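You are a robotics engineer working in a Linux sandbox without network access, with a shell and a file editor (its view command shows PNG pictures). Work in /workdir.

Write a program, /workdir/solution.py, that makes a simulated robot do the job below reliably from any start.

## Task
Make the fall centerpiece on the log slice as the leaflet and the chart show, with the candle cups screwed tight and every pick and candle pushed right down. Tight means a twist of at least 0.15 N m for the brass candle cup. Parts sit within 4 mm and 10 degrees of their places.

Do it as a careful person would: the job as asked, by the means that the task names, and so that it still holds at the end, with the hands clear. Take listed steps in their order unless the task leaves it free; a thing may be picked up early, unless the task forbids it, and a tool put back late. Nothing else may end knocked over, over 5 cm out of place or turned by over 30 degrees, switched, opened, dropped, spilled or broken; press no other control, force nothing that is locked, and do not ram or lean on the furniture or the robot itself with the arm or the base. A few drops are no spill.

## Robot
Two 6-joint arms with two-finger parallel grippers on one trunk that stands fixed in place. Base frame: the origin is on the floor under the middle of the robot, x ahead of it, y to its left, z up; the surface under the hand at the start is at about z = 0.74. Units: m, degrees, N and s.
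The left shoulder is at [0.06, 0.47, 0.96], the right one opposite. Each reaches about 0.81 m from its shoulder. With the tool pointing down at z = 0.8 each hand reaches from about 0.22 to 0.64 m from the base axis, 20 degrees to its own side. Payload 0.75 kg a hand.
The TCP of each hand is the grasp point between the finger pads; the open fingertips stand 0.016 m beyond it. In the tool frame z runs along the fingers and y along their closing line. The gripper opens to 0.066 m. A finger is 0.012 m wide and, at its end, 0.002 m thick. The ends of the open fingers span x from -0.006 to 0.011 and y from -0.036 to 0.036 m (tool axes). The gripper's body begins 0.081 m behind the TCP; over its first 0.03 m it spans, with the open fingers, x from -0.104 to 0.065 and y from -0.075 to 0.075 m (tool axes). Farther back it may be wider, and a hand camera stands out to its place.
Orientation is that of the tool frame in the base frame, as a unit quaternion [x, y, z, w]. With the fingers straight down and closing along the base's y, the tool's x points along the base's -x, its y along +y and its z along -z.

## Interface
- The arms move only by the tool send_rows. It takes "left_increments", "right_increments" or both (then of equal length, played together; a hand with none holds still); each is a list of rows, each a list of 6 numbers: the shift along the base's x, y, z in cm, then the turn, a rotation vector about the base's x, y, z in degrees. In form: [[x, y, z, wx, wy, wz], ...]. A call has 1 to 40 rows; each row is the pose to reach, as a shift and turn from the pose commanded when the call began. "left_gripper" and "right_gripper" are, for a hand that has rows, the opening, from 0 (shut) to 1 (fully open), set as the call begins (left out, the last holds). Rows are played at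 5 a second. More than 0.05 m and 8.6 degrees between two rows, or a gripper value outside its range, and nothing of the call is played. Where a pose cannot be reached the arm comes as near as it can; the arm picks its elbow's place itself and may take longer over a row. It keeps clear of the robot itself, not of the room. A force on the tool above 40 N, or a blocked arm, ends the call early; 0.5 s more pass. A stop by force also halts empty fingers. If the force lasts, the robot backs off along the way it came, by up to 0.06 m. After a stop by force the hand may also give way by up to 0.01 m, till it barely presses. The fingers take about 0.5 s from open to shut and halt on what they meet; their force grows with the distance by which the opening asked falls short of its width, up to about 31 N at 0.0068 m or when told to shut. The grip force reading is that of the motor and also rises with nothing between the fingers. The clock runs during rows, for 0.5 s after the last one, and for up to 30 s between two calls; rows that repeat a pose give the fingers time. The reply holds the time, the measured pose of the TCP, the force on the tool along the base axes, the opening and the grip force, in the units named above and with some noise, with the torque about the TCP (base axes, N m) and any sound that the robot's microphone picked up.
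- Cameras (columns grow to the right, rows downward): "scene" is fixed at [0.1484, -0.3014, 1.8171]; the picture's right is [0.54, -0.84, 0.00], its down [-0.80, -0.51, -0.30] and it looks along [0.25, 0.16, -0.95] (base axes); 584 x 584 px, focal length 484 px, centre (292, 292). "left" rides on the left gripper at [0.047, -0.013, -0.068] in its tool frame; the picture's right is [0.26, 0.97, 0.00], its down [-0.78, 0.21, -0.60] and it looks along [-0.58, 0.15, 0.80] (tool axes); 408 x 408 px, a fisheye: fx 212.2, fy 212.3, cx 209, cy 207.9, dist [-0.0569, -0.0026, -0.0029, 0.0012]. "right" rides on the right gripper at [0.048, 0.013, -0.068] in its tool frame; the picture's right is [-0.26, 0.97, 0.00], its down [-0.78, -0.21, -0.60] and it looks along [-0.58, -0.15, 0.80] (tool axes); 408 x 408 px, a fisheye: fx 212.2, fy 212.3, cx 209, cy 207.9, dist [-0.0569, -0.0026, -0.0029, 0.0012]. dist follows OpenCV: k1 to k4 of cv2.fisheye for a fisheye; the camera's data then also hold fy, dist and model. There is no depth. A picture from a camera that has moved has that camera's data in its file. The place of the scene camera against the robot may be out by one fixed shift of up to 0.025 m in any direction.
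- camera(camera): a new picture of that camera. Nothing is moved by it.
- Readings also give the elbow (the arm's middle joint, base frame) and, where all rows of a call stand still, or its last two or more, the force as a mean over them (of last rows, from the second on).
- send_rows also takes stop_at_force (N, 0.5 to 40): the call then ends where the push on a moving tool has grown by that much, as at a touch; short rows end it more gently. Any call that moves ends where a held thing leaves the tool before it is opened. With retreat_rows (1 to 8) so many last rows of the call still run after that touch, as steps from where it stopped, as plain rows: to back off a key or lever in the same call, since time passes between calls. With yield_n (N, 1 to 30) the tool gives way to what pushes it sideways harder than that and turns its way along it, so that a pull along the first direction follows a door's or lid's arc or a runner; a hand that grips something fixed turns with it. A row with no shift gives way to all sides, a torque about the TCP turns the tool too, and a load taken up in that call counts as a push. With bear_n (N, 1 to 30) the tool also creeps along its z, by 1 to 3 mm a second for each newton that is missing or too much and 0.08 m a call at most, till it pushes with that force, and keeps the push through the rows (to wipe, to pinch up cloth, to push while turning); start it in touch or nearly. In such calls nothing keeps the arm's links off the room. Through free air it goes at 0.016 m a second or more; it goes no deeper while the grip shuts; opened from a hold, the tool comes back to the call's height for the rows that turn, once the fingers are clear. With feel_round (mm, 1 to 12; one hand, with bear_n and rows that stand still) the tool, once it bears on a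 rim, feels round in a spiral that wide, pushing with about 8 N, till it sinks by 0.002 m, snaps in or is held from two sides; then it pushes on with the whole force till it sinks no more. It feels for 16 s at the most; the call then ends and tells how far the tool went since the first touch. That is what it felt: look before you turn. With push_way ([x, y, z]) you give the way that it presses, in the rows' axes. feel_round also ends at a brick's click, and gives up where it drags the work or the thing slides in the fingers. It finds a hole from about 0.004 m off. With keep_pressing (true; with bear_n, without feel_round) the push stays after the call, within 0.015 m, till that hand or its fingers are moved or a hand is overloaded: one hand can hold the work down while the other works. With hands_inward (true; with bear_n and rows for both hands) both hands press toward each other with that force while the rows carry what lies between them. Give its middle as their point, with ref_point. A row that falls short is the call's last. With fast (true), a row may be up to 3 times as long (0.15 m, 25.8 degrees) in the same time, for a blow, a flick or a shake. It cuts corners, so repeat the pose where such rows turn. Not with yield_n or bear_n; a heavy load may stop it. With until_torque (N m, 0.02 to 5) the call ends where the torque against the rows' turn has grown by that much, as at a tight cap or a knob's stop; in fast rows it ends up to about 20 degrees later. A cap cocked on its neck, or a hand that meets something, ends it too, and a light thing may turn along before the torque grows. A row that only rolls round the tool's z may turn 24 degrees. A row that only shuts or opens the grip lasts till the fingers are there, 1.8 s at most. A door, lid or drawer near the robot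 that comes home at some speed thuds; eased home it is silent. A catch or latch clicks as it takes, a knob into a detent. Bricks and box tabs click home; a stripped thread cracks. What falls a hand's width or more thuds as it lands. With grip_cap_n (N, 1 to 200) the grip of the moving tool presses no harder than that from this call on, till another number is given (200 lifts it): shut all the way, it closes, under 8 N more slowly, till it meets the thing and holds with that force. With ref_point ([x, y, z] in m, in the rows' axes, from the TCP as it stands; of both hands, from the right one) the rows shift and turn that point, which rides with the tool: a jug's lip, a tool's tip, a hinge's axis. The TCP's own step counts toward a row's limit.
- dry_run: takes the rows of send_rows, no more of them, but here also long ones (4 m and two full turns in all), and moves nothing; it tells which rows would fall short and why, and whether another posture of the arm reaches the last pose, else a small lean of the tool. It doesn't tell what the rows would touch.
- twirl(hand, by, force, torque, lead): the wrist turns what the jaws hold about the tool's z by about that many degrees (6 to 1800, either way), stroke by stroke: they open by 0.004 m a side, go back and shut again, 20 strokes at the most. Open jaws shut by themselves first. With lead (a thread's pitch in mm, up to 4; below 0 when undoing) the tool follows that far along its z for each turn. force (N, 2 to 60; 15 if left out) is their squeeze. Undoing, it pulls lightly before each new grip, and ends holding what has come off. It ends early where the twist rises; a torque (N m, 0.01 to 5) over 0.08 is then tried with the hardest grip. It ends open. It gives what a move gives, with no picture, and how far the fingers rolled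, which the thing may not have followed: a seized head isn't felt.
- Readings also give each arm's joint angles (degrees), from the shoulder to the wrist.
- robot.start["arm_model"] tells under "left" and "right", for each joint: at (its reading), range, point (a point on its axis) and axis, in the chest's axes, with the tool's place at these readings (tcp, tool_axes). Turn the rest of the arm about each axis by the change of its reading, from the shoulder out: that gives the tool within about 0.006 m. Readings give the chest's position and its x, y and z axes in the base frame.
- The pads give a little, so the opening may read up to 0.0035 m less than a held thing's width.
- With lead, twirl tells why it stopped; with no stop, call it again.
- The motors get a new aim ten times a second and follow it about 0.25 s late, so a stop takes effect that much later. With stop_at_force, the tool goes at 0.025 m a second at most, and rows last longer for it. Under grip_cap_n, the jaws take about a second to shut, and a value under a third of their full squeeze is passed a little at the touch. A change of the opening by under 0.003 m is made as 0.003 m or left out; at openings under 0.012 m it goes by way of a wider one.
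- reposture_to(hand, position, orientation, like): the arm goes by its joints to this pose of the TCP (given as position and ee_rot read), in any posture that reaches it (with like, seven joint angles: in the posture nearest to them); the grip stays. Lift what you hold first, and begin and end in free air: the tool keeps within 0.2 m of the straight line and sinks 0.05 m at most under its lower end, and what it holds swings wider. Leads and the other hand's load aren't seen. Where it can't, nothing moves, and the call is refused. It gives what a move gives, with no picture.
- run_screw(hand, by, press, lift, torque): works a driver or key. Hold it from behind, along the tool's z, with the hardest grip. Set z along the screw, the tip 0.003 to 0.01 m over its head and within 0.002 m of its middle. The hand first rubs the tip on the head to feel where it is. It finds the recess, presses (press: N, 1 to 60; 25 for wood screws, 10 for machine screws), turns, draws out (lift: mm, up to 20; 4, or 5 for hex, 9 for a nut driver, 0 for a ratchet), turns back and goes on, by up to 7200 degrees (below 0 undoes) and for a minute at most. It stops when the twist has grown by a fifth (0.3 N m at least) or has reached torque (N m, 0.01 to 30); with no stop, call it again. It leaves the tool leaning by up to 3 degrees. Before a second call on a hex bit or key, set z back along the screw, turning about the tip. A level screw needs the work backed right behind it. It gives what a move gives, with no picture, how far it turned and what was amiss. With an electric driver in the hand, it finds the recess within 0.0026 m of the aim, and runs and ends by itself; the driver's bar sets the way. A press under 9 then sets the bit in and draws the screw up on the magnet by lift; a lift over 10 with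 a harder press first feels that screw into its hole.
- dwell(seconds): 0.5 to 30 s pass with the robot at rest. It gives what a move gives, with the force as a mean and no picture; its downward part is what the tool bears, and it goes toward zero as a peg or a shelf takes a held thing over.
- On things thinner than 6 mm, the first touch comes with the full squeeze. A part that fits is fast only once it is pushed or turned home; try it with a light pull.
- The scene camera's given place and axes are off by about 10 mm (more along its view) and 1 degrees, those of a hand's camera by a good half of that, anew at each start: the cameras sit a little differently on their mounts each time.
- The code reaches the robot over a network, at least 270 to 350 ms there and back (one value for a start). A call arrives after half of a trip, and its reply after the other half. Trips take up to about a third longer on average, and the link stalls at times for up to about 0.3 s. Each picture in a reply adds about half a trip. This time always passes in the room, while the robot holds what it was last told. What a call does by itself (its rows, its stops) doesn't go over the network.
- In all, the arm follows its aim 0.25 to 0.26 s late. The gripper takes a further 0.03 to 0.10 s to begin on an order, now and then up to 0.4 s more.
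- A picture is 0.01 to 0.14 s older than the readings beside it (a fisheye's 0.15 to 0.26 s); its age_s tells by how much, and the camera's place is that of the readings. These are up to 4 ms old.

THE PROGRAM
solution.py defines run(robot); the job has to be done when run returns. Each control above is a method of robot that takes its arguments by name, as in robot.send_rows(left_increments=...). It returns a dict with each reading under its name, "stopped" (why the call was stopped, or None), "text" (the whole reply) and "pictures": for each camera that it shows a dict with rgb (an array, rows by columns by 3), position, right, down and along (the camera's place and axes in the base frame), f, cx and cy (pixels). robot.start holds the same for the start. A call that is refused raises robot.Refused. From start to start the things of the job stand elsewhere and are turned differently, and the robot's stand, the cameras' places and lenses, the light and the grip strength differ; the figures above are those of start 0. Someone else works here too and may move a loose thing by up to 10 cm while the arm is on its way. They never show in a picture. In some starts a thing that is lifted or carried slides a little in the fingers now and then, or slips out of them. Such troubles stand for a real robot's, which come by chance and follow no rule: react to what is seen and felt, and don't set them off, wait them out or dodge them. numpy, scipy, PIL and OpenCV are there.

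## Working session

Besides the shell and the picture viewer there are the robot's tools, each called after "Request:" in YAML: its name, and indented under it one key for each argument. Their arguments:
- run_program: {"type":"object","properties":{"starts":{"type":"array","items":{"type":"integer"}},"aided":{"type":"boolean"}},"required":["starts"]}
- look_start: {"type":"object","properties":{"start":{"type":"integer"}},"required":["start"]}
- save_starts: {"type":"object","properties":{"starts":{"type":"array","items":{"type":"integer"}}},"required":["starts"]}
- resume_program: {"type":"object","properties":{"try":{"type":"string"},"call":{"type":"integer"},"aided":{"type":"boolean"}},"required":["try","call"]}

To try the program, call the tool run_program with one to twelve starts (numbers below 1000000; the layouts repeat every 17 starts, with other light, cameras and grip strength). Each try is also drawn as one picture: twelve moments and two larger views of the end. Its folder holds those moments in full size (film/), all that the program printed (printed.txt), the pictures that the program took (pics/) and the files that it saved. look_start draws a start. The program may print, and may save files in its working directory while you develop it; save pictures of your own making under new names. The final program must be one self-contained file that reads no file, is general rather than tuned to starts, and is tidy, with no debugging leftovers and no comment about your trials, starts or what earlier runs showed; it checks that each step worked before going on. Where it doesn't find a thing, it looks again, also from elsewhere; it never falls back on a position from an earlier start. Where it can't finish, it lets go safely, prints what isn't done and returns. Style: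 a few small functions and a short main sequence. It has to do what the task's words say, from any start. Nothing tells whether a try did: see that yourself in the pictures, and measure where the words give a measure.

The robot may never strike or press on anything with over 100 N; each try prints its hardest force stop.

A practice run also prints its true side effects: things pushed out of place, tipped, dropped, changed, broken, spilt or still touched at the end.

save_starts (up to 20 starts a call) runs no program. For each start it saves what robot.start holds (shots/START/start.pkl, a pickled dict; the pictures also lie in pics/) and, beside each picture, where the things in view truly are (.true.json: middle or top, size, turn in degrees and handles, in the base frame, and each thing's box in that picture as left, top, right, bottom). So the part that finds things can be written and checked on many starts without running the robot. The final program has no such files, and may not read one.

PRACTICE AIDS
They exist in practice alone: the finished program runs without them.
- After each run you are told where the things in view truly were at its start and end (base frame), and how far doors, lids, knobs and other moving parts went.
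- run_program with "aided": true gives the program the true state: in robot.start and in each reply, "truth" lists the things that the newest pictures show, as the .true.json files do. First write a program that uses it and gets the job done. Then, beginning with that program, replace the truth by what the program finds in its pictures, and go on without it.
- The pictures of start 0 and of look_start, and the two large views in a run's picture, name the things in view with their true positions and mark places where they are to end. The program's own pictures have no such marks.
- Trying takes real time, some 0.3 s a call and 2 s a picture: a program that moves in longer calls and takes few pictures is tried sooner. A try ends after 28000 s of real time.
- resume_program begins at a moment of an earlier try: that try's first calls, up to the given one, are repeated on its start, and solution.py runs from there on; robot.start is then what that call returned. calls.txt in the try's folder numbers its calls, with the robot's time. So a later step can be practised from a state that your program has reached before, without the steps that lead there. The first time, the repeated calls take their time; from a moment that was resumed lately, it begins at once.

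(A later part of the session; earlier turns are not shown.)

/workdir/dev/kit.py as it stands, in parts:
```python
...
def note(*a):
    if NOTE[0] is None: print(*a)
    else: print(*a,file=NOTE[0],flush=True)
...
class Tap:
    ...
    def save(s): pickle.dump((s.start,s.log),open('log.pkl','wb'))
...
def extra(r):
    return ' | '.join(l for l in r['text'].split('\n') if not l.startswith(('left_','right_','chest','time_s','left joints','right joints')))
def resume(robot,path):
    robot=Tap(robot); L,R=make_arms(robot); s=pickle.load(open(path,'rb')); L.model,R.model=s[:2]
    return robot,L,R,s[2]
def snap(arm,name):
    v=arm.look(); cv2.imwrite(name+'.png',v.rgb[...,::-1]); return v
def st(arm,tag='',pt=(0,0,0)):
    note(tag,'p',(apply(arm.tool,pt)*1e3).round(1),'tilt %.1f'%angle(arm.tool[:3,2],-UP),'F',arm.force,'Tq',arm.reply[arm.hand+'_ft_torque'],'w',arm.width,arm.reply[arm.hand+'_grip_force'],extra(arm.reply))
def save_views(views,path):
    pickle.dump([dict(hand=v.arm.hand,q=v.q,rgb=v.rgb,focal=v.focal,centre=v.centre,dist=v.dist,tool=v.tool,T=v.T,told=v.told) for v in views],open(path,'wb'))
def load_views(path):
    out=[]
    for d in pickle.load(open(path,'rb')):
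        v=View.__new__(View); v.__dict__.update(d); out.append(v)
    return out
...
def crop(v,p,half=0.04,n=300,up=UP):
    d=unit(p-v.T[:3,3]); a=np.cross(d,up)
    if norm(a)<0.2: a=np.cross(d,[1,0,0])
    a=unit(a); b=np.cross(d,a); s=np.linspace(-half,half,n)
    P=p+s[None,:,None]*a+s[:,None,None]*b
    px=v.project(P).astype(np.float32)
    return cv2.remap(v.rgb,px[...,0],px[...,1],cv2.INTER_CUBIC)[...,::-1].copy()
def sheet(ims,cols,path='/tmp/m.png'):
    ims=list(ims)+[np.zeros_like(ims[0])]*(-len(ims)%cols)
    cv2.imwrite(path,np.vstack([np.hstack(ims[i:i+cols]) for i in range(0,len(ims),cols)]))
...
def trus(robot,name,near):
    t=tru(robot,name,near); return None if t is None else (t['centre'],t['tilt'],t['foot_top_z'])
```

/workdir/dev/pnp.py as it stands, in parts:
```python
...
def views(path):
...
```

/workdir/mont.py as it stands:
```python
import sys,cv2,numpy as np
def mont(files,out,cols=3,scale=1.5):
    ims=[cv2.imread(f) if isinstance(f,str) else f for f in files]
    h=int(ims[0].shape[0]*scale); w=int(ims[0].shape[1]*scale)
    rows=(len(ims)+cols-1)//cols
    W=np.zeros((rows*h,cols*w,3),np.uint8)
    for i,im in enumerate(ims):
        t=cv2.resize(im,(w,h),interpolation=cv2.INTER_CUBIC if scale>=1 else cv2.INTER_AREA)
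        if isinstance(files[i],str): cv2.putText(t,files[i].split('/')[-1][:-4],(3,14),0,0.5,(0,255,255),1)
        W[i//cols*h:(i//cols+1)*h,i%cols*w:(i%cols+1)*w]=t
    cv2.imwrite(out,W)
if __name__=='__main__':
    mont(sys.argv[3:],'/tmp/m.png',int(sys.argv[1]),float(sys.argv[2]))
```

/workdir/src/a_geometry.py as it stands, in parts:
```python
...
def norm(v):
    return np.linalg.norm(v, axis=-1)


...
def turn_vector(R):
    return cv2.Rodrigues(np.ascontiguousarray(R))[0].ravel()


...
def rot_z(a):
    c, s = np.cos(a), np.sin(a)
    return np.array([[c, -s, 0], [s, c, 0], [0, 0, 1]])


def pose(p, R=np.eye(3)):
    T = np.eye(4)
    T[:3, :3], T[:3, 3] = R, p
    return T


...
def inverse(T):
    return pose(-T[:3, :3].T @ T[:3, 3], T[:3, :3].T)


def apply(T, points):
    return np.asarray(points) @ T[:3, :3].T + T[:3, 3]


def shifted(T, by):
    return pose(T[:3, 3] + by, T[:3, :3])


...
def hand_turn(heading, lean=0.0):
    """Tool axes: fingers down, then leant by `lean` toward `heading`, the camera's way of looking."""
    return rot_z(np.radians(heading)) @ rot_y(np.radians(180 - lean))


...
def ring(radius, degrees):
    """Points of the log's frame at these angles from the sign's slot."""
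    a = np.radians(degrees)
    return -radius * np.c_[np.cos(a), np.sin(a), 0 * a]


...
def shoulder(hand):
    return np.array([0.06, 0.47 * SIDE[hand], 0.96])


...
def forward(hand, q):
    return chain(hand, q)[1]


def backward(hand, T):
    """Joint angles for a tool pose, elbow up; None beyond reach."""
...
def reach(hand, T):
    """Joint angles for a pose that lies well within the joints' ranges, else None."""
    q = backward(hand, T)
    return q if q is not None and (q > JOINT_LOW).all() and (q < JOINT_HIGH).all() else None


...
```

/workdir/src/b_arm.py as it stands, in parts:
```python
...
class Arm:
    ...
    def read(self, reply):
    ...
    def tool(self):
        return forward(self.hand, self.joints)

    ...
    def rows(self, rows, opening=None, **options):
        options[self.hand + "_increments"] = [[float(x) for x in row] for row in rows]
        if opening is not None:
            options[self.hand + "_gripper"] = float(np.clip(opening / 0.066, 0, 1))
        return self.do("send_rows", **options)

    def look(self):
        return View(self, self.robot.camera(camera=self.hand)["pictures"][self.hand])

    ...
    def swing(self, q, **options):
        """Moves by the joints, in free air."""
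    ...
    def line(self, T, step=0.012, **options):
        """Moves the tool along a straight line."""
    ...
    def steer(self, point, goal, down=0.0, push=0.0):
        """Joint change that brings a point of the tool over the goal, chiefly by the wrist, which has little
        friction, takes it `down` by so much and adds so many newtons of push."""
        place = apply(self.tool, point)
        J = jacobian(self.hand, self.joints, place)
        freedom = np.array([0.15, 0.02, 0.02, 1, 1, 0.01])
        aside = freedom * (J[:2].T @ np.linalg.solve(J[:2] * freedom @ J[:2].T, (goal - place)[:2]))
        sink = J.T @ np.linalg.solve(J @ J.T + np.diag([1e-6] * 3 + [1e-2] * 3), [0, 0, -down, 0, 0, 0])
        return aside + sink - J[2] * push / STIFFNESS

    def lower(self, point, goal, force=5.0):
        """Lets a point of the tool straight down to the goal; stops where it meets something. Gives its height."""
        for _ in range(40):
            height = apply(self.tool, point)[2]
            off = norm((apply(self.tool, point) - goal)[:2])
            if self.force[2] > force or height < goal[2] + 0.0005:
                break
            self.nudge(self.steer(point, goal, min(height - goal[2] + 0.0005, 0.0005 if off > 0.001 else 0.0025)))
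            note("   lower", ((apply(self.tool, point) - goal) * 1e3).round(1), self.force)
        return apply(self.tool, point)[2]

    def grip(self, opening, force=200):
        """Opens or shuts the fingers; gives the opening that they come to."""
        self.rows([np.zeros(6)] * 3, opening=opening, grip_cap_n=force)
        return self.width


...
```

```bash
cd /workdir; cat runs/017_start0/notes.txt | tr -s ' ' | sed 's/ lower//' | head -150
```

```text
===== hydr 1
 [-2.2 -1.8 3.5] [-1.4 -0.8 0.7]
 [0.8 0.9 3.1] [-0.6 0.2 0.6]
 [0.9 1. 3. ] [ 1. -0.3 0.7]
 [-0.6 0.5 2.2] [ 0.6 -0.3 0.4]
 [-0.5 0.7 0.4] [-0.6 0.2 1.6]
grip p [ 400.7 -348.3 796.1] tilt 0.8 F [-1. 0. 10.1] Tq [0.01, -0.05, 0.04] w 0.0192 30.1 
([0.399, -0.349, 0.9], 2, [0.865, 0.936]) [ 0.3971 -0.3485 0.8658]
[ 0.4833 -0.1562 0.78 ] ([0.485, -0.159, 0.818], 1, [0.783, 0.854])
 [-1.8 0.5 33.4] [-1. -0.5 2. ]
 [-0.3 1.1 31.4] [0.2 1. 0.4]
 [-0.8 1. 30.2] [1.4 0.5 1.4]
 [-0.6 1.1 30. ] [ 0.7 0.3 -0.6]
 [ 0.3 -1. 29.2] [ 0.7 -0.7 -0.6]
 [ 0.3 -1.3 29. ] [-1.1 -0.1 1.1]
 [-0.6 -0.2 28.8] [-1.2 -0.9 -0.2]
 [-0.2 0.1 27. ] [-1.2 -0.8 1.1]
 [ 1.1 0.8 25.7] [-1. -0.4 1.2]
 [-0. 0.3 24.3] [ 0.4 -0.2 0.8]
 [ 0.6 0.4 23. ] [-0.4 -0.6 2.7]
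 [ 0.7 0.4 22.9] [ 0.7 -0.1 9.2]
([0.487, -0.159, 0.806], 1, [0.771, 0.842])
 push [ 0.9 0.4 -7.1] [0.1 0. 9.2] 0.0181 
 push [ 0.8 0.4 -7.1] [ 1.2 1. 10.3] 0.0181 
 push [ 0.7 0.2 -7.2] [ 0.3 0.6 13.4] 0.0181 
 push [ 0.5 -0. -7.3] [ 0.1 0. 16.1] 0.0183 
 push [ 0.2 -0.1 -7.4] [ 2.4 3.5 19.9] 0.0181 
 push [-0.9 -1.2 -7.6] [ 0.3 1. 20.9] 0.0178 
 push [ -7.9 -3.1 -24.1] [ 2.9 3.4 13.5] 0.0164 
 push [ -6.3 -2.7 -30.4] [ 1.3 1.3 14. ] 0.0165 
 push [ -5.7 -2.6 -30.6] [-6.2 -2.7 19.7] 0.0164 
 push [ -3.3 -2.9 -30.8] [-8.7 -5.2 25.8] 0.0166 
 push [ -2.4 -2.5 -31.1] [-12.4 -8.6 31.5] 0.0168 
 push [ 1.6 -4.4 -33.8] [-12.8 -10. 34.1] 0.0281 
([0.486, -0.162, 0.786], 13, [0.746, 0.826])
released ([0.485, -0.156, 0.787], 0, [0.752, 0.821])
===== cone 45
 [-0.8 -1.1 10.3] [ 0.7 -1.8 0.4]
 [ 0.2 -0.1 8.9] [0.1 0. 1.3]
 [-0.1 0.6 7.6] [ 0.7 -0.1 1.7]
 [-0.2 0.7 5.2] [0.6 0.4 1.2]
 [-0.2 0.9 2.3] [ 1.1 -0.7 1.1]
 [-0.2 0.9 -0. ] [0.1 0.4 1.4]
grip p [ 326.4 -346.5 795.8] tilt 1.3 F [-0.2 0. 7.8] Tq [-0.02, 0.03, -0.01] w 0.0398 31.2 
([0.328, -0.348, 0.908], 3, [0.868, 0.949]) [ 0.3263 -0.3493 0.8694]
 [ 0.1 0.4 -1.3] [ 0.3 -0.3 -0.1]
[ 0.3523 -0.2397 0.78 ] ([0.352, -0.244, 0.822], 4, [0.782, 0.862])
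 [-0.1 0.3 31.3] [ 1. -0.5 1.4]
 [-2. -1. 27.5] [-1.1 -0.6 0.7]
 [-1.8 -0.4 26.6] [-1.2 -0.8 0.2]
 [ 1. 0.8 26.3] [-0.4 -0.9 0.4]
 [ 0.7 0.5 26.3] [ 0.2 -0.4 0. ]
 [ 1.3 1.1 24.8] [ 0.2 -0.5 1.9]
 [-0.5 -0.2 23.5] [ 0.2 0.4 -0.4]
 [-0.1 0.1 22.5] [ 0.2 -0.6 3.8]
 [-0.1 0.1 22.4] [-1.7 -1. 7.8]
([0.352, -0.245, 0.811], 4, [0.771, 0.851])
 push [ 0. 0.3 -7.6] [-1.1 0.2 11.9] 0.0398 
 push [ 0.1 0.4 -7.7] [-1. -0.2 15.6] 0.0398 
 push [ 0.2 0.4 -7.7] [-1.2 -0.4 17.4] 0.0398 
 push [ 0.1 0.5 -7.7] [-1.6 -0.5 19.9] 0.0398 
 push [ 0.1 0.5 -7.8] [-0.5 0.2 21.9] 0.0398 
 push [ 0.1 0.6 -7.8] [-0.1 0.9 23.7] 0.0398 
 push [ 0.2 0.4 -7.8] [-0.5 1. 25.5] 0.0397 
 push [ 0.2 0.3 -7.9] [ 0.1 0.7 27.1] 0.0397 
 push [ 0.1 0.1 -7.9] [ 0.6 0.2 29.4] 0.0397 
 push [ 0.1 -0. -8. ] [ 0.3 1.2 35.7] 0.0397 
([0.352, -0.244, 0.811], 3, [0.771, 0.851])
released None
===== pumpkin 86
 [-1.6 -0.1 1.3] [-1.2 -0.3 0.6]
 [-0.3 -0.3 1. ] [-0.6 0.1 1.3]
 [ 0.1 -0.1 -0.6] [-0.6 -0.5 0.7]
grip p [ 400.2 -420.6 790.2] tilt 0.3 F [0.6 1.3 2.3] Tq [0.05, 0.03, -0.03] w 0.0383 30.9 
([0.401, -0.419, 0.898], 1, [0.864, 0.932]) [ 0.3987 -0.4183 0.8646]
 [-1.2 -0. 7.5] [ 0.1 -0.1 1. ]
 [-1.2 0.2 6.5] [-0.8 -1. 1.4]
 [0.5 0.8 6.1] [-0.2 0.1 0.5]
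 [0.6 0.9 4.9] [0.4 0.2 0.9]
 [-0.9 -0.6 3.3] [-0.3 -0.1 -0.1]
 [-1. -0.8 3.1] [ 0.1 -1.3 0.5]
 [ 0.3 -0.1 2.6] [-0.4 -1.1 0.1]
 [ 0.6 0.2 -0.1] [0.1 0.8 0.5]
[ 0.3003 -0.2195 0.78 ] ([0.302, -0.219, 0.819], 1, [0.785, 0.853])
 [ 1.2 0.7 33.3] [0.4 0.1 1.4]
 [-0. -0.2 32.5] [ 0.6 0.9 -0.2]
 [-2.1 -2.2 29.3] [-0.5 -1.1 0.6]
 [ 0.9 1.3 29.2] [ 0.2 -0.2 1.2]
 [ 0.4 1.1 28.3] [ 0.6 -0.4 0.9]
 [-1.7 -1. 27.7] [ 0.4 -0.2 -0.2]
 [-0.7 -1.1 26.9] [-0.9 -1.3 0.2]
 [-0.7 -0.3 25.9] [-0.7 -1.1 0.9]
 [ 2.2 3.1 25.1] [0. 0.4 0.8]
 [ 0. 0.4 23.8] [ 0.4 -0.4 1.4]
 [-0. 0.3 21.6] [0.6 0.4 0.9]
 [ 0.2 0.4 20.4] [1.4 0.4 0.9]
 [ 0.4 -1.1 18.7] [0.6 0.3 2.8]
 [ 0.5 -1.6 16.5] [ 1.3 -0.4 1.6]
 [ 0.4 -1.4 16.2] [ 1.4 -1.2 1.9]
 [ 0.8 -0.8 15.2] [ 1.2 -2.4 1.9]
 [ 0.8 -0.8 14.9] [ 1.8 -1.7 2.1]
 [ 0.7 -0.8 14.3] [ 0.7 -2.4 1.7]
 [ 0.6 -0.7 14.1] [ 2.5 -3.5 3.4]
 [ 0.7 -0.6 12.3] [ 1.3 -3.6 3.1]
 [ 0.7 -0.5 9.6] [ 2.2 -3.2 3.1]
 [ 0.8 -0.5 7.3] [ 3.9 -4.1 2.8]
 [ 0.6 -0.2 5.2] [ 2.9 -4.9 3.2]
 [ 0.4 -1.1 1.7] [ 5. -4.5 1.5]
 [ 0.4 -0.7 1.4] [ 4.2 -6. 5.4]
([0.302, -0.22, 0.786], 0, [0.752, 0.819])
 push [ 0.5 -0.5 -28.7] [ 4.9 -5.2 9.1] 0.0382 
([0.302, -0.22, 0.786], 0, [0.752, 0.819])
released ([0.302, -0.22, 0.786], 0, [0.752, 0.819])
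===== white 138
 [-0.8 -1.1 9.8] [-0.9 -0.2 0.7]
 [0.4 0.3 9.4] [ 0.7 -0.3 1.2]
 [0.9 0.3 7.1] [-0.1 -1. 0.4]
 [-0.4 0.1 5. ] [ 0. -0.1 0.3]
 [-0.3 -0.1 2.1] [ 0.8 -0.2 0.6]
 [-0.1 0. -0.2] [0.2 0.5 1.3]
grip p [ 328.7 -421. 790.5] tilt 1.0 F [-1.8 -1.8 12.7] Tq [-0.11, 0.12, -0.01] w 0.0159 26.8 
([0.329, -0.421, 0.897], 2, [0.867, 0.927]) [ 0.3278 -0.4216 0.868 ]
 [-0.6 -0.1 4. ] [0.5 0.4 0.9]
 [-1.1 -0.3 2. ] [0.3 0.8 1.5]
 [-1.2 -1.3 -0.2] [-0.5 -0.6 -0.4]
[ 0.2631 -0.1779 0.78 ] ([0.263, -0.182, 0.818], 6, [0.786, 0.85])
 [ 1. -0.5 33.8] [-0.4 -0.1 1.7]
 [ 1. -0.5 33.8] [-0.3 -0.6 -0.3]
 [ 0.5 -0.1 33.5] [ 0.1 -1.4 1.4]
 [ 0.6 0.7 31.7] [-0.1 -0.5 1.2]
 [-0.7 1.3 29.9] [-0.8 0.3 0.1]
 [-0.8 0.6 29.3] [-0.1 -0.5 0.8]
 [-0.2 0.9 27.1] [-0.1 0. -0.2]
 [-0.9 0.2 25.1] [0. 0.6 0.8]
 [ 0.7 -1.7 21.6] [-0.1 -0.6 1.4]
 [ 0.3 -1.2 20.4] [ 0.2 -0.2 0.5]
 [-0.3 -1. 20.2] [-0.1 0.1 1.3]
 [ 0.4 0.4 19.7] [-0.4 -0.9 1. ]
 [ 0.9 1. 18.1] [-0.7 -0.6 0.4]
 [-1. 1.7 17.8] [-1. -0.5 0.7]
 [-0.6 -1.3 17. ] [ 0.6 -0.8 2. ]
 [-0.4 -1.2 16.5] [ 0.7 -0.7 2.7]
 [ 1.1 1.1 15.6] [-0.3 0.4 1.4]
 [ 0.3 -0.1 14.8] [ 0. -0.1 0.3]
 [ 0.5 -0.1 12.3] [-0.1 -1.8 1.6]
 [ 0.2 0. 10.6] [ 0.5 -0.8 1.5]
 [0.7 0. 8.2] [0.8 0.2 1.2]
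 [-0. 0.5 6.4] [2.3 0.3 2. ]
 [-0.3 1.3 4.3] [1.1 0.9 0.4]
 [-0.4 1.3 4. ] [1.7 1.2 1.4]
```

```bash
cd /workdir; cat runs/017_start0/notes.txt | tr -s ' ' | sed 's/ lower//' | tail -n +151 | grep -v "^ \[" ; cd runs/017_start0; python3 ../../mont.py 5 0.8 {hydr,cone,pumpkin,white,red}1.png {hydr,cone,pumpkin,white,red}5.png
```

```text
([0.264, -0.181, 0.782], 7, [0.75, 0.814])
 push [ -0.1 0.6 -31.3] [2.4 2.5 4.1] 0.0152 
([0.264, -0.181, 0.782], 7, [0.75, 0.814])
released ([0.264, -0.182, 0.781], 4, [0.75, 0.812])
===== red 190
grip p [ 398.3 -493.2 790.4] tilt 0.3 F [-2.8 0.7 11. ] Tq [0.09, 0.06, 0.06] w 0.0209 19.8 
([0.401, -0.49, 0.893], 1, [0.863, 0.922]) [ 0.3986 -0.4887 0.8645]
[ 0.4078 -0.2343 0.78 ] ([0.406, -0.239, 0.811], 2, [0.781, 0.841])
([0.407, -0.24, 0.801], 2, [0.771, 0.831])
 push [ 0.1 1.1 -7.8] [-1.7 -0.6 9.9] 0.0159 
 push [ 0.3 1.4 -7.8] [-0.9 -0.4 12.3] 0.0158 
 push [ 0.3 1.5 -7.8] [-1.1 -0.1 15.1] 0.0158 
 push [ 0.5 1.4 -7.7] [ 0.6 1.9 16.2] 0.0158 
 push [ 0.5 1.4 -7.7] [ 0.7 3.1 18.6] 0.0158 
 push [ 0.4 1.4 -7.8] [ 2.7 3.5 22.5] 0.0158 
 push [ 0.2 1. -7.9] [ 1.6 4.4 21.1] 0.0159 
 push [-4.9 -1.1 -9.1] [-1.1 2.8 23.8] 0.0154 
 push [ -7. 2.1 -11. ] [-4.4 3.8 26.3] 0.0153 
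 push [ -5.7 6.9 -13.4] [-4.7 7.2 26.3] 0.0152 
 push [ -4.3 6.6 -14.2] [-6.7 9.5 28.7] 0.0151 
 push [ -3.7 5.4 -15.2] [-7.4 11.9 29.9] 0.0153 
 push [ -2.9 1.7 -15.3] [-8.5 11.3 30.4] 0.0152 
 push [ -0.3 1.3 -16.5] [-7.7 12.2 31.1] 0.015 
([0.406, -0.239, 0.799], 18, [0.761, 0.837])
released None
```

View /tmp/m.png

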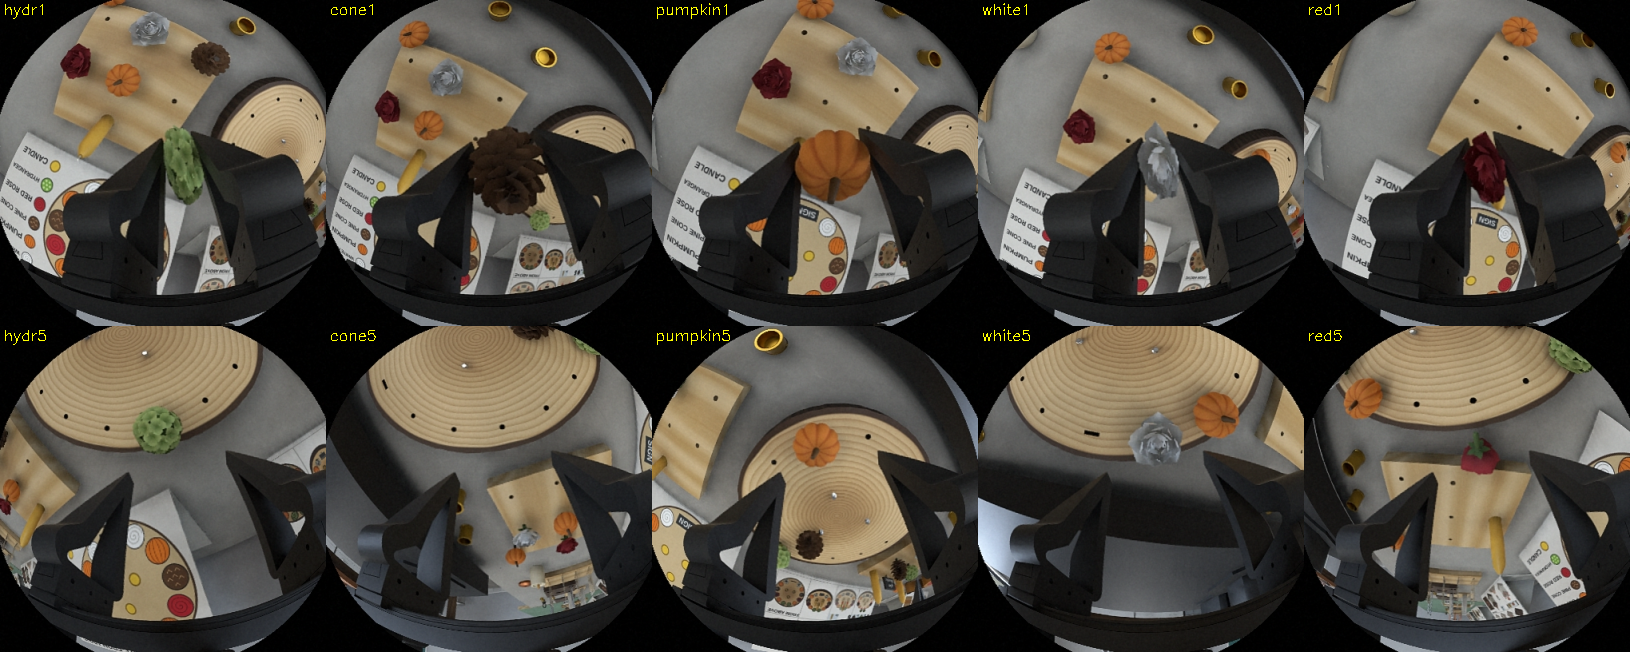

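```bash
cd /workdir; python3 - <<'E'
s=open('src/b_arm.py').read()
s=s.replace("(goal - place)[:2]))","0.6 * (goal - place)[:2]))").replace('''            note("   lower", ((apply(self.tool, point) - goal) * 1e3).round(1), self.force)\n''','').replace("0.0005 if off > 0.001 else 0.0025)))","0.0008 if off > 0.0012 else 0.0025)), rest=2)")
open('src/b_arm.py','w').write(s)
E
cat > solution.py <<'E'
import sys; sys.path.insert(0,'/workdir/dev')
from kit import *
def run(robot):
    robot,L,R,log=resume(robot,'/workdir/runs/006_start0/state.pkl'); views=[]
    try:
        name,p,h,hole='pumpkin',(0.4,-0.42),0.043,3
        g=np.r_[p,0.748+h]; T=pose(g,hand_turn(45)); R.swing(reach('right',shifted(T,UP*0.1)),opening=0.064,rest=3)
        R.line(shifted(T,UP*0.006)); R.lower(np.zeros(3),g); R.grip(0); st(R,'grip'); tip=apply(inverse(R.tool),np.r_[p,0.748])
        R.line(shifted(T,UP*0.12),rest=3)
        H=apply(log,HOLES[hole]); Rm=hand_turn(45); T=pose(H-Rm@tip,Rm)
        L.swing(reach('left',pose([0.33,0.02,0.85],hand_turn(-88,25))),rest=3)
        for hd in (-45,45,135): R.swing(reach('right',pose(T[:3,3]+UP*0.03,hand_turn(hd))),rest=3); views.append(snap(L,'t%d'%hd)); views[-1].told=R.tool
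        R.swing(reach('right',shifted(T,UP*0.03)))
        for d in ((0,0),(2,0),(3.5,0),(5,0),(7,0),(10,0),(15,0),(-2,0),(-3.5,0),(-5,0),(-7,0),(0,2),(0,3.5),(0,5),(0,7),(0,12),(0,25),(0,-2),(0,-3.5),(0,-5),(0,-7),(0,-12)):
            G=H+np.r_[d,0]/1e3
            R.line(shifted(T,G-H+UP*0.016)); R.line(shifted(T,G-H+UP*0.008)); R.lower(tip,G-UP*0.014,force=4)
            R.look(); note(d,((apply(R.tool,tip)-H)*1e3).round(1),R.force,trus(robot,name,R.tool[:3,3]))
            R.line(shifted(R.tool,UP*0.025))
        save_views(views,'views.pkl'); note(tip,H)
    finally: robot.save()
E
```

```text
(no output)
```

Request:
resume_program:
  try: "006_start0"
  call: 74
  aided: true

```text
start 0: the program ran to its end; ended at 609 s after 299 calls; force stops 0; side effects: cp pumpkin1 is still touched; picture: runs/018_start0/film.png
truly, at the start (base frame, m): drilled log slice middle [0.369, -0.123, 0.76], turned -94.0 degrees; green hydrangea pick middle [0.4, -0.348, 0.783], turned -90.0 degrees; orange pumpkin pick middle [0.4, -0.42, 0.782], turned -43.0 degrees; red rose pick middle [0.398, -0.492, 0.777], turned 4.0 degrees; pine cone pick middle [0.327, -0.347, 0.787], turned 51.0 degrees; orange pumpkin pick middle [0.287, -0.5, 0.774], turned 1.0 degrees; white rose pick middle [0.329, -0.421, 0.777], turned 145.0 degrees; white rose pick middle [0.33, 0.098, 0.777], turned -168.0 degrees; orange pumpkin pick middle [0.508, 0.307, 0.774], turned 43.0 degrees; pine cone pick middle [0.4, 0.097, 0.787], turned -74.0 degrees; red rose pick middle [0.241, 0.294, 0.753], turned 104.0 degrees; orange pumpkin pick middle [0.328, 0.17, 0.782], turned 20.0 degrees; green hydrangea pick middle [0.4, 0.17, 0.783], turned 67.0 degrees; little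 chalk sign middle [0.471, 0.17, 0.782], turned -90.0 degrees; yellow taper candle middle [0.472, -0.42, 0.807], turned -90.0 degrees; yellow taper candle middle [0.472, 0.098, 0.807], turned -90.0 degrees
truly, at the end (base frame, m): drilled log slice middle [0.369, -0.123, 0.76], turned -94.0 degrees; green hydrangea pick middle [0.4, -0.348, 0.783], turned -90.0 degrees; orange pumpkin pick middle [0.353, -0.253, 0.828], turned -44.0 degrees; red rose pick middle [0.398, -0.492, 0.777], turned 4.0 degrees; pine cone pick middle [0.327, -0.347, 0.787], turned 51.0 degrees; orange pumpkin pick middle [0.287, -0.5, 0.774], turned 1.0 degrees; white rose pick middle [0.329, -0.421, 0.777], turned 145.0 degrees; white rose pick middle [0.33, 0.098, 0.777], turned -168.0 degrees; orange pumpkin pick middle [0.508, 0.307, 0.774], turned 43.0 degrees; pine cone pick middle [0.4, 0.097, 0.787], turned -74.0 degrees; red rose pick middle [0.241, 0.294, 0.753], turned 104.0 degrees; orange pumpkin pick middle [0.328, 0.17, 0.782], turned 20.0 degrees; green hydrangea pick middle [0.4, 0.17, 0.783], turned 67.0 degrees; little chalk sign middle [0.471, 0.17, 0.782], turned -90.0 degrees; yellow taper candle middle [0.472, -0.42, 0.807], turned -90.0 degrees; yellow taper candle middle [0.472, 0.098, 0.807], turned -90.0 degrees
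```

```bash
cd /workdir; cat runs/018_start0/notes.txt | tr -s ' '; cat > /tmp/g.py <<'E'
import sys; sys.path.insert(0,'/workdir/dev')
from kit import *
V=load_views('runs/018_start0/views.pkl')
ims=[crop(v,apply(v.told,[0,0,0.02]),0.05,400) for v in V]
V=load_views('runs/017_start0/views.pkl'); log=pickle.load(open('runs/006_start0/state.pkl','rb'))[2]
for i,h in enumerate((6,3,2,1,4)): ims.append(crop(V[6*i+2],apply(log,HOLES[h])+UP*0.03,0.05,400))
sheet(ims,4)
E
python3 /tmp/g.py
```

```text
grip p [ 400.6 -419.3 790.6] tilt 1.2 F [-0.5 -0.5 3. ] Tq [0.02, 0.03, 0.02] w 0.0386 31.2 
(0, 0) [-0. -0.1 -8. ] [-0.7 -0.5 6.3] ([0.354, -0.24, 0.806], 1, [0.772, 0.84])
(2, 0) [ 2.4 0.1 -8.1] [0.4 0.2 5.2] ([0.357, -0.239, 0.806], 1, [0.771, 0.84])
(3.5, 0) [ 4.2 0.7 -8.3] [-1.3 -1.3 7.6] ([0.358, -0.239, 0.806], 1, [0.772, 0.84])
(5, 0) [ 4.8 0.2 -8.3] [-1.1 -0.6 6.5] ([0.359, -0.239, 0.806], 2, [0.771, 0.84])
(7, 0) [ 6.5 -0.6 -8.1] [-2.5 -0.6 4.9] ([0.361, -0.24, 0.806], 2, [0.771, 0.84])
(10, 0) [ 9.9 -0.7 -8.2] [-1. -2. 6.4] ([0.364, -0.24, 0.806], 2, [0.771, 0.84])
(15, 0) [14.9 0.3 -8.2] [-0.4 0. 4.3] ([0.369, -0.24, 0.806], 2, [0.771, 0.84])
(-2, 0) [ -1.6 -1. -14.5] [-0.2 -1.1 1.7] ([0.353, -0.24, 0.799], 2, [0.765, 0.834])
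(-3.5, 0) [ -2.5 -1. -13.8] [ 2.8 -0.9 2.2] ([0.352, -0.24, 0.8], 2, [0.766, 0.835])
(-5, 0) [-5.1 0.2 -8.5] [-1.6 -1. 8.2] ([0.349, -0.239, 0.806], 2, [0.771, 0.84])
(-7, 0) [-6. -0.7 -8.5] [-0.3 -0.7 10.5] ([0.348, -0.24, 0.806], 2, [0.771, 0.84])
(0, 2) [ 0.3 1.5 -8.6] [-0.4 -0.3 7.2] ([0.355, -0.238, 0.806], 2, [0.771, 0.84])
(0, 3.5) [ 0.5 2.8 -8.5] [-0.4 -0.4 4.8] ([0.355, -0.236, 0.806], 3, [0.771, 0.84])
(0, 5) [ 0.5 5. -8.7] [-0.3 -0.4 9.5] ([0.355, -0.234, 0.806], 2, [0.771, 0.84])
(0, 7) [ 0.9 7.3 -8.6] [-1.1 -1.9 10.1] ([0.355, -0.232, 0.806], 3, [0.771, 0.84])
(0, 12) [ 0.3 12.3 -8.6] [-0.8 0. 10.2] ([0.355, -0.227, 0.806], 3, [0.771, 0.84])
(0, 25) [-0.5 23.9 -8.5] [-1.7 -1.3 7.1] ([0.354, -0.215, 0.806], 3, [0.771, 0.841])
(0, -2) [-0.1 -3. -8.8] [-0.6 -1. 9.6] ([0.354, -0.242, 0.806], 3, [0.771, 0.841])
(0, -3.5) [ 0.1 -3.5 -8.9] [0.5 0.3 7.1] ([0.354, -0.243, 0.806], 4, [0.771, 0.841])
(0, -5) [ 0.5 -4.8 -8.6] [-0.9 0.7 6.1] ([0.355, -0.245, 0.806], 4, [0.771, 0.841])
(0, -7) [ 0.2 -6.5 -8.9] [-0.2 -0.7 9.4] ([0.354, -0.246, 0.806], 4, [0.771, 0.841])
(0, -12) [ 0.8 -12.7 -8.9] [ 0. -1.8 7.5] ([0.355, -0.252, 0.806], 4, [0.771, 0.841])
[0.0018 0.0001 0.0426] [ 0.3523 -0.2397 0.78 ]
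```

View /tmp/m.png

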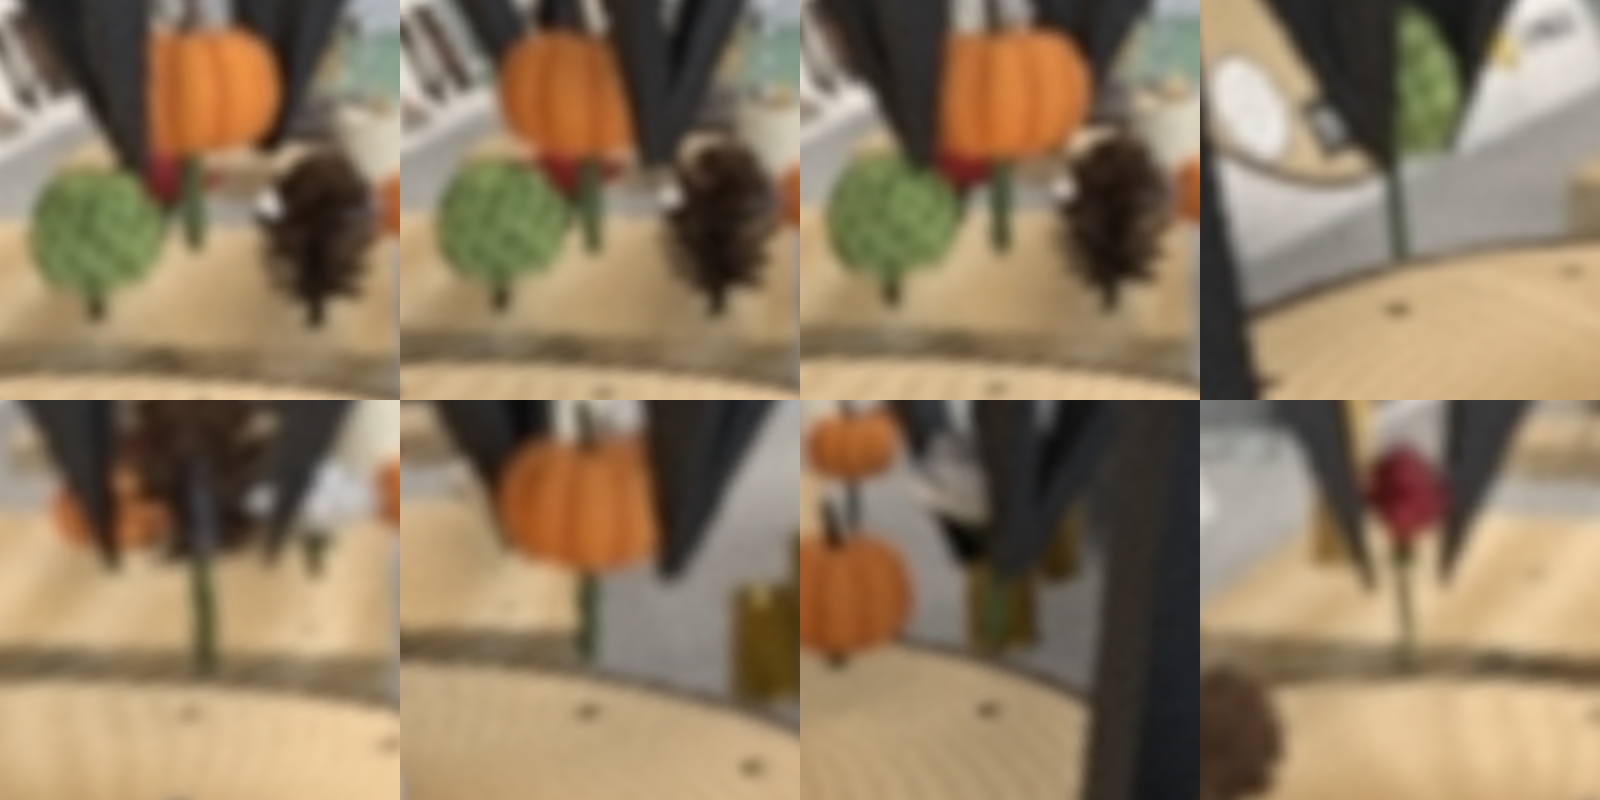

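```bash
cd /workdir; cat > /tmp/g.py <<'E'
import sys,json; sys.path.insert(0,'/workdir/dev')
from kit import *
for s in range(17):
    th={}
    for c in ('scene','left','right'):
        for t in json.load(open(f'shots/{s}/pics/000_{c}.true.json'))['things']: th[(t['name'],tuple(t['centre']))]=t
    th=list(th.values()); lg=[t for t in th if 'log' in t['name']][0]
    log=pose(lg['centre'],rot_z(np.radians(lg['yaw']+90))); H=apply(log,np.vstack([HOLES,ring(0.042,[180,60,-60])]))
    d=lambda h,P: norm((np.array(P)-shoulder(h))[...,:2])*100
    f=lambda a:' '.join('%2.0f'%x for x in a)
    print(s,lg['centre'][:2],'R/rightholes',f(d('right',H[1:7])),'| L/left',f(d('left',H[7:13])),'| R/left',f(d('right',H[7:13])),'| slot L,R',f([d('left',H[0]),d('right',H[0])]),'| studs R',f(d('right',H[13:])),'L',f(d('left',H[13:])))
    P=[t for t in th if 'pick' in t['name'] or 'sign' in t['name'] or 'taper' in t['name']]
    l=[t['centre'] for t in P if t['centre'][1]>lg['centre'][1]]; r=[t['centre'] for t in P if t['centre'][1]<lg['centre'][1]]
    print('      left things: L',f([min(d('left',l)),max(d('left',l))]),'R',f([min(d('right',l)),max(d('right',l))]),' right things: R',f([min(d('right',r)),max(d('right',r))]),'  lying:',[(t['name'][:5],t['centre'][:2],t['tilt']) for t in P if t['tilt']>8])
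E
python3 /tmp/g.py
```

```text
0 [0.369, -0.123] R/rightholes 35 35 37 42 47 53 | L/left 56 55 56 61 66 71 | R/left 47 52 56 58 58 56 | slot L,R 61 40 | studs R 49 42 48 L 69 69 63
      left things: L 25 56 R 63 90  right things: R 23 42   lying: [('red r', [0.241, 0.294], 64)]
1 [0.487, -0.07] R/rightholes 47 47 51 56 61 66 | L/left 58 57 59 64 69 75 | R/left 56 62 67 70 71 69 | slot L,R 62 50 | studs R 62 55 60 L 71 71 65
      left things: L 33 65 R 75 94  right things: R 37 57   lying: [('red r', [0.592, -0.502], 64), ('pine ', [0.346, -0.206], 95), ('red r', [0.335, 0.288], 67)]
2 [0.342, -0.114] R/rightholes 34 34 37 42 48 53 | L/left 56 53 53 57 62 67 | R/left 44 50 54 57 57 56 | slot L,R 62 38 | studs R 48 41 47 L 66 68 61
      left things: L 28 56 R 63 87  right things: R 20 42   lying: [('red r', [0.4, -0.569], 64), ('orang', [0.25, -0.521], 62), ('red r', [0.23, 0.249], 64)]
3 [0.375, -0.057] R/rightholes 41 40 42 47 53 58 | L/left 51 49 51 55 61 66 | R/left 52 57 61 64 64 62 | slot L,R 56 46 | studs R 55 48 54 L 64 64 57
      left things: L 29 56 R 70 86  right things: R 32 47   lying: [('red r', [0.313, 0.332], 64)]
4 [0.459, -0.132] R/rightholes 40 41 45 50 56 60 | L/left 62 60 62 66 72 77 | R/left 50 55 60 63 64 63 | slot L,R 67 44 | studs R 56 48 53 L 75 74 68
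      left things: L 41 67 R 71 94  right things: R 42 56   lying: [('red r', [0.59, -0.559], 64), ('red r', [0.387, 0.231], 64), ('orang', [0.429, 0.187], 62)]
5 [0.376, -0.015] R/rightholes 45 43 45 49 54 60 | L/left 47 46 49 53 59 64 | R/left 57 62 66 67 67 64 | slot L,R 51 51 | studs R 58 51 58 L 61 60 54
      left things: L 17 49 R 72 88  right things: R 24 44   lying: [('red r', [0.208, 0.388], 67)]
6 [0.382, -0.018] R/rightholes 45 43 45 49 55 60 | L/left 47 47 49 54 59 64 | R/left 57 62 66 67 67 65 | slot L,R 52 50 | studs R 58 51 58 L 61 60 54
      left things: L 29 49 R 72 94  right things: R 28 44   lying: [('red r', [0.424, -0.451], 67), ('red r', [0.339, 0.382], 13)]
7 [0.43, 0.032] R/rightholes 52 50 52 57 62 68 | L/left 46 46 48 53 59 64 | R/left 63 68 72 74 74 72 | slot L,R 50 56 | studs R 65 58 64 L 60 59 53
      left things: L 37 56 R 81 100  right things: R 29 55   lying: [('red r', [0.549, -0.391], 30), ('orang', [0.346, -0.523], 125)]
8 [0.454, -0.096] R/rightholes 43 43 46 51 57 62 | L/left 58 57 59 63 69 74 | R/left 53 58 63 65 66 65 | slot L,R 63 46 | studs R 57 50 55 L 71 71 65
      left things: L 36 60 R 72 99  right things: R 33 52   lying: [('red r', [0.555, -0.528], 67), ('orang', [0.364, -0.331], 125), ('red r', [0.406, 0.355], 66)]
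9 [0.491, -0.022] R/rightholes 51 50 53 58 63 68 | L/left 54 54 57 62 67 72 | R/left 62 67 71 74 74 72 | slot L,R 58 55 | studs R 65 58 64 L 68 67 61
      left things: L 35 62 R 79 105  right things: R 38 58   lying: [('red r', [0.607, -0.454], 67), ('red r', [0.4, 0.378], 67)]
10 [0.484, -0.074] R/rightholes 46 47 50 55 61 66 | L/left 58 57 59 64 69 75 | R/left 56 61 66 69 70 69 | slot L,R 63 50 | studs R 61 54 59 L 72 71 65
      left things: L 45 65 R 75 94  right things: R 40 57   lying: [('red r', [0.622, -0.535], 67), ('pine ', [0.43, -0.235], 124)]
11 [0.382, -0.08] R/rightholes 39 39 42 46 52 57 | L/left 54 52 53 57 63 68 | R/left 50 56 60 62 62 61 | slot L,R 59 44 | studs R 53 46 52 L 66 66 60
      left things: L 25 56 R 70 91  right things: R 26 47   lying: [('red r', [0.445, -0.522], 64), ('orang', [0.324, -0.459], 62), ('red r', [0.284, 0.369], 64)]
12 [0.486, -0.033] R/rightholes 50 49 52 56 62 67 | L/left 54 54 58 63 68 73 | R/left 61 66 70 73 73 71 | slot L,R 58 54 | studs R 64 57 63 L 69 67 62
      left things: L 40 62 R 79 100  right things: R 43 58   lying: [('red r', [0.586, -0.451], 67), ('red r', [0.458, 0.398], 61)]
13 [0.436, -0.186] R/rightholes 35 36 40 46 51 56 | L/left 65 64 65 69 74 80 | R/left 44 50 54 58 59 58 | slot L,R 71 38 | studs R 51 43 48 L 78 78 71
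      left things: L 36 66 R 64 87  right things: R 36 51   lying: [('red r', [0.512, -0.668], 67), ('red r', [0.36, 0.27], 64)]
14 [0.461, -0.077] R/rightholes 44 45 48 53 59 63 | L/left 57 56 58 62 68 73 | R/left 54 60 64 67 68 67 | slot L,R 62 48 | studs R 59 52 57 L 70 70 64
      left things: L 33 65 R 73 97  right things: R 42 57   lying: [('red r', [0.613, -0.575], 67), ('red r', [0.363, 0.342], 67)]
15 [0.436, -0.062] R/rightholes 44 44 47 51 57 62 | L/left 54 53 55 60 65 71 | R/left 55 60 64 67 67 66 | slot L,R 59 48 | studs R 58 51 57 L 68 67 61
      left things: L 31 56 R 70 97  right things: R 18 47   lying: [('red r', [0.442, -0.547], 64), ('orang', [0.438, 0.424], 97), ('red r', [0.334, 0.336], 67)]
16 [0.457, -0.07] R/rightholes 45 45 49 54 60 64 | L/left 57 55 57 61 66 72 | R/left 54 59 64 67 68 67 | slot L,R 62 48 | studs R 60 52 57 L 69 69 63
      left things: L 37 60 R 72 94  right things: R 34 52   lying: [('orang', [0.511, 0.356], 66), ('red r', [0.401, 0.338], 67)]
```

```bash
cd /workdir; cat > solution.py <<'E'
import sys,re; sys.path.insert(0,'/workdir/dev')
from kit import *
def run(robot):
    robot,L,R,log=resume(robot,'/workdir/runs/006_start0/state.pkl')
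    try:
        P=np.array([0.36,0,0.95])
        R.swing(reach('right',pose([0.33,-0.25,1.0],hand_turn(90,30))))
        for ll,lroll,wl in ((60,0,0.02),(90,0,0.02),(60,90,0.02),(60,180,0.004)):
            Rl=hand_turn(-90,ll)@rot_z(np.radians(lroll)); q=backward('left',pose(P,Rl))
            if reach('left',pose(P,Rl)) is None: note('left no',ll,lroll,np.degrees(q))
            if abs(q[5])>2.95: continue
            L.swing(q,opening=wl); note('LEFT',ll,lroll,np.degrees(L.q).round(),extra(L.reply))
            Pl=forward('left',L.q)[:3,3]
            for rl in (0,20,40,60,90):
              s=''
              for rroll in (0,90,-90,180):
                Rr=hand_turn(90,rl)@rot_z(np.radians(rroll)); A=forward('right',R.aim); rows=[]
                for back in (0.14,0.1,0.08,0.06,0.05,0.04,0.03,0.02,0.01,0):
                    B=pose(Pl-Rr[:,2]*back,Rr); rows.append([float(x) for x in np.r_[100*(B[:3,3]-A[:3,3]),np.degrees(turn_vector(B[:3,:3]@A[:3,:3].T))]])
                t=robot.dry_run(right_increments=rows)['text']
                if rl==20 and rroll==0 and ll==60 and lroll==0: note(t)
                m=re.search(r'row (\d+): ([^;]*); short by ([\d.]+)',t); s+=' | %d: '%rroll+('%s %s %s'%(m.group(1),m.group(2)[-14:],m.group(3)) if m else t[:40])
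              note('  right lean',rl,s)
    finally: robot.save()
E
```

```text
(no output)
```

Request:
resume_program:
  try: "006_start0"
  call: 74
  aided: true

```text
start 0: the program ran to its end; ended at 231 s after 86 calls; force stops 0; side effects: none; picture: runs/019_start0/film.png
truly, at the start (base frame, m): drilled log slice middle [0.369, -0.123, 0.76], turned -94.0 degrees; green hydrangea pick middle [0.4, -0.348, 0.783], turned -90.0 degrees; orange pumpkin pick middle [0.4, -0.42, 0.782], turned -43.0 degrees; red rose pick middle [0.398, -0.492, 0.777], turned 4.0 degrees; pine cone pick middle [0.327, -0.347, 0.787], turned 51.0 degrees; orange pumpkin pick middle [0.287, -0.5, 0.774], turned 1.0 degrees; white rose pick middle [0.329, -0.421, 0.777], turned 145.0 degrees; white rose pick middle [0.33, 0.098, 0.777], turned -168.0 degrees; orange pumpkin pick middle [0.508, 0.307, 0.774], turned 43.0 degrees; pine cone pick middle [0.4, 0.097, 0.787], turned -74.0 degrees; red rose pick middle [0.241, 0.294, 0.753], turned 104.0 degrees; orange pumpkin pick middle [0.328, 0.17, 0.782], turned 20.0 degrees; green hydrangea pick middle [0.4, 0.17, 0.783], turned 67.0 degrees; little chalk sign middle [0.471, 0.17, 0.782], turned -90.0 degrees; yellow taper candle middle [0.472, -0.42, 0.807], turned -90.0 degrees; yellow taper candle middle [0.472, 0.098, 0.807], turned -90.0 degrees
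truly, at the end (base frame, m): drilled log slice middle [0.369, -0.123, 0.76], turned -94.0 degrees; green hydrangea pick middle [0.4, -0.348, 0.783], turned -90.0 degrees; red rose pick middle [0.398, -0.492, 0.777], turned 4.0 degrees; pine cone pick middle [0.327, -0.347, 0.787], turned 51.0 degrees; orange pumpkin pick middle [0.287, -0.5, 0.774], turned 1.0 degrees; white rose pick middle [0.33, 0.098, 0.777], turned -168.0 degrees; orange pumpkin pick middle [0.508, 0.307, 0.774], turned 43.0 degrees; pine cone pick middle [0.4, 0.097, 0.787], turned -74.0 degrees; red rose pick middle [0.241, 0.294, 0.753], turned 104.0 degrees; orange pumpkin pick middle [0.328, 0.17, 0.782], turned 20.0 degrees; green hydrangea pick middle [0.4, 0.17, 0.783], turned 67.0 degrees; little chalk sign middle [0.471, 0.17, 0.782], turned -90.0 degrees; yellow taper candle middle [0.472, -0.42, 0.807], turned -90.0 degrees; yellow taper candle middle [0.472, 0.098, 0.807], turned -90.0 degrees; yellow taper candle middle [0.472, 0.242, 0.807], turned -90.0 degrees; brass candle cup middle [0.227, 0.129, 0.757], turned 148.0 degrees
```

```bash
cd /workdir; cat runs/019_start0/notes.txt | tr -s ' ' | cut -c1-600
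```

```text
LEFT 60 0 [-45. 24. 101. -80. 38. 105.] 
 right lean 0 | 0: 1 m is stretched 0.03 | 90: 1 m is stretched 0.027 | -90: 1 m is stretched 0.038 | 180: 1 the shoulder) 0.059
every row is in reach
 right lean 20 | 0: every row is in reach | 90: every row is in reach | -90: every row is in reach | 180: 1 the shoulder) 0.063
 right lean 40 | 0: every row is in reach | 90: every row is in reach | -90: every row is in reach | 180: 1 the shoulder) 0.065
 right lean 60 | 0: every row is in reach | 90: every row is in reach | -90: 1 the shoulder) 0.022 | 180: 1 the shoulder) 0.065
 right lean 90 | 0: every row is in reach | 90: every row is in reach | -90: 1 the shoulder) 0.064 | 180: 1 the shoulder) 0.082
left no 90 0 [ -42.0083 32.6134 107.6217 -124.6956 64.6548 148.2709]
LEFT 90 0 [ -43. 34. 107. -123. 63. 147.] 
 right lean 0 | 0: 1 m is stretched 0.02 | 90: 1 m is stretched 0.019 | -90: 1 m is stretched 0.028 | 180: 1 the shoulder) 0.059
 right lean 20 | 0: every row is in reach | 90: every row is in reach | -90: every row is in reach | 180: 1 the shoulder) 0.062
 right lean 40 | 0: every row is in reach | 90: every row is in reach | -90: every row is in reach | 180: 1 the shoulder) 0.062
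 right lean 60 | 0: every row is in reach | 90: every row is in reach | -90: 1 the shoulder) 0.021 | 180: 1 the shoulder) 0.06
 right lean 90 | 0: every row is in reach | 90: every row is in reach | -90: 1 the shoulder) 0.059 | 180: 1 the shoulder) 0.076
LEFT 60 90 [ -45. 25. 99. -78. 39. -166.] 
 right lean 0 | 0: 1 m is stretched 0.028 | 90: 1 m is stretched 0.027 | -90: 1 m is stretched 0.037 | 180: 1 the shoulder) 0.059
 right lean 20 | 0: every row is in reach | 90: every row is in reach | -90: every row is in reach | 180: 1 the shoulder) 0.065
 right lean 40 | 0: every row is in reach | 90: every row is in reach | -90: every row is in reach | 180: 1 the shoulder) 0.065
 right lean 60 | 0: every row is in reach | 90: every row is in reach | -90: 1 the shoulder) 0.022 | 180: 1 the shoulder) 0.065
 right lean 90 | 0: every row is in reach | 90: every row is in reach | -90: 1 the shoulder) 0.065 | 180: 1 the shoulder) 0.082
LEFT 60 180 [-45. 25. 98. -76. 41. -79.] 
 right lean 0 | 0: 1 m is stretched 0.029 | 90: 1 m is stretched 0.028 | -90: 1 m is stretched 0.038 | 180: 1 the shoulder) 0.059
 right lean 20 | 0: every row is in reach | 90: every row is in reach | -90: every row is in reach | 180: 1 the shoulder) 0.064
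 right lean 40 | 0: every row is in reach | 90: every row is in reach | -90: every row is in reach | 180: 1 the shoulder) 0.064
 right lean 60 | 0: every row is in reach | 90: every row is in reach | -90: 1 the shoulder) 0.02 | 180: 1 the shoulder) 0.062
 right lean 90 | 0: every row is in reach | 90: every row is in reach | -90: 1 the shoulder) 0.059 | 180: 1 the shoulder) 0.076
```

```bash
cd /workdir; cat > solution.py <<'E'
import sys,re; sys.path.insert(0,'/workdir/dev')
from kit import *
def run(robot):
    robot,L,R,log=resume(robot,'/workdir/runs/006_start0/state.pkl')
    try:
        P=np.array([0.34,0,0.95])
        R.swing(reach('right',pose([0.33,-0.2,1.02],hand_turn(90,50))),opening=0.06)
        for ll,lroll,wl in ((60,0,0.004),(80,0,0.02),(60,180,0.004)):
            Rl=hand_turn(-90,ll)@rot_z(np.radians(lroll)); q=backward('left',pose(P,Rl))
            L.swing(q,opening=wl); note('LEFT',ll,lroll,np.degrees(L.q).round(),extra(L.reply))
            for rl,rroll in ((60,0),(60,90),(45,0),(30,0),(80,0)):
                Rr=hand_turn(90,rl)@rot_z(np.radians(rroll)); G=P+Rl[:,2]*0.02
                R.swing(backward('right',pose(G-Rr[:,2]*0.13,Rr))); s=extra(R.reply)[-60:]
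                for back in (0.08,0.05,0.03,0.02,0.01):
                    R.line(pose(G-Rr[:,2]*back,Rr)); t=extra(R.reply)
                    if t or norm(R.force)>9: break
                note('  right',rl,rroll,s,back,'gap %.3f'%norm(R.tool[:3,3]-G),R.force,t[-90:]); snap(R,'a%d_%d_%d_%d'%(ll,lroll,rl,rroll))
                R.line(pose(G-Rr[:,2]*0.13,Rr))
            R.swing(reach('right',pose([0.33,-0.2,1.02],hand_turn(90,50))))
    finally: robot.save()
E
```

```text
(no output)
```

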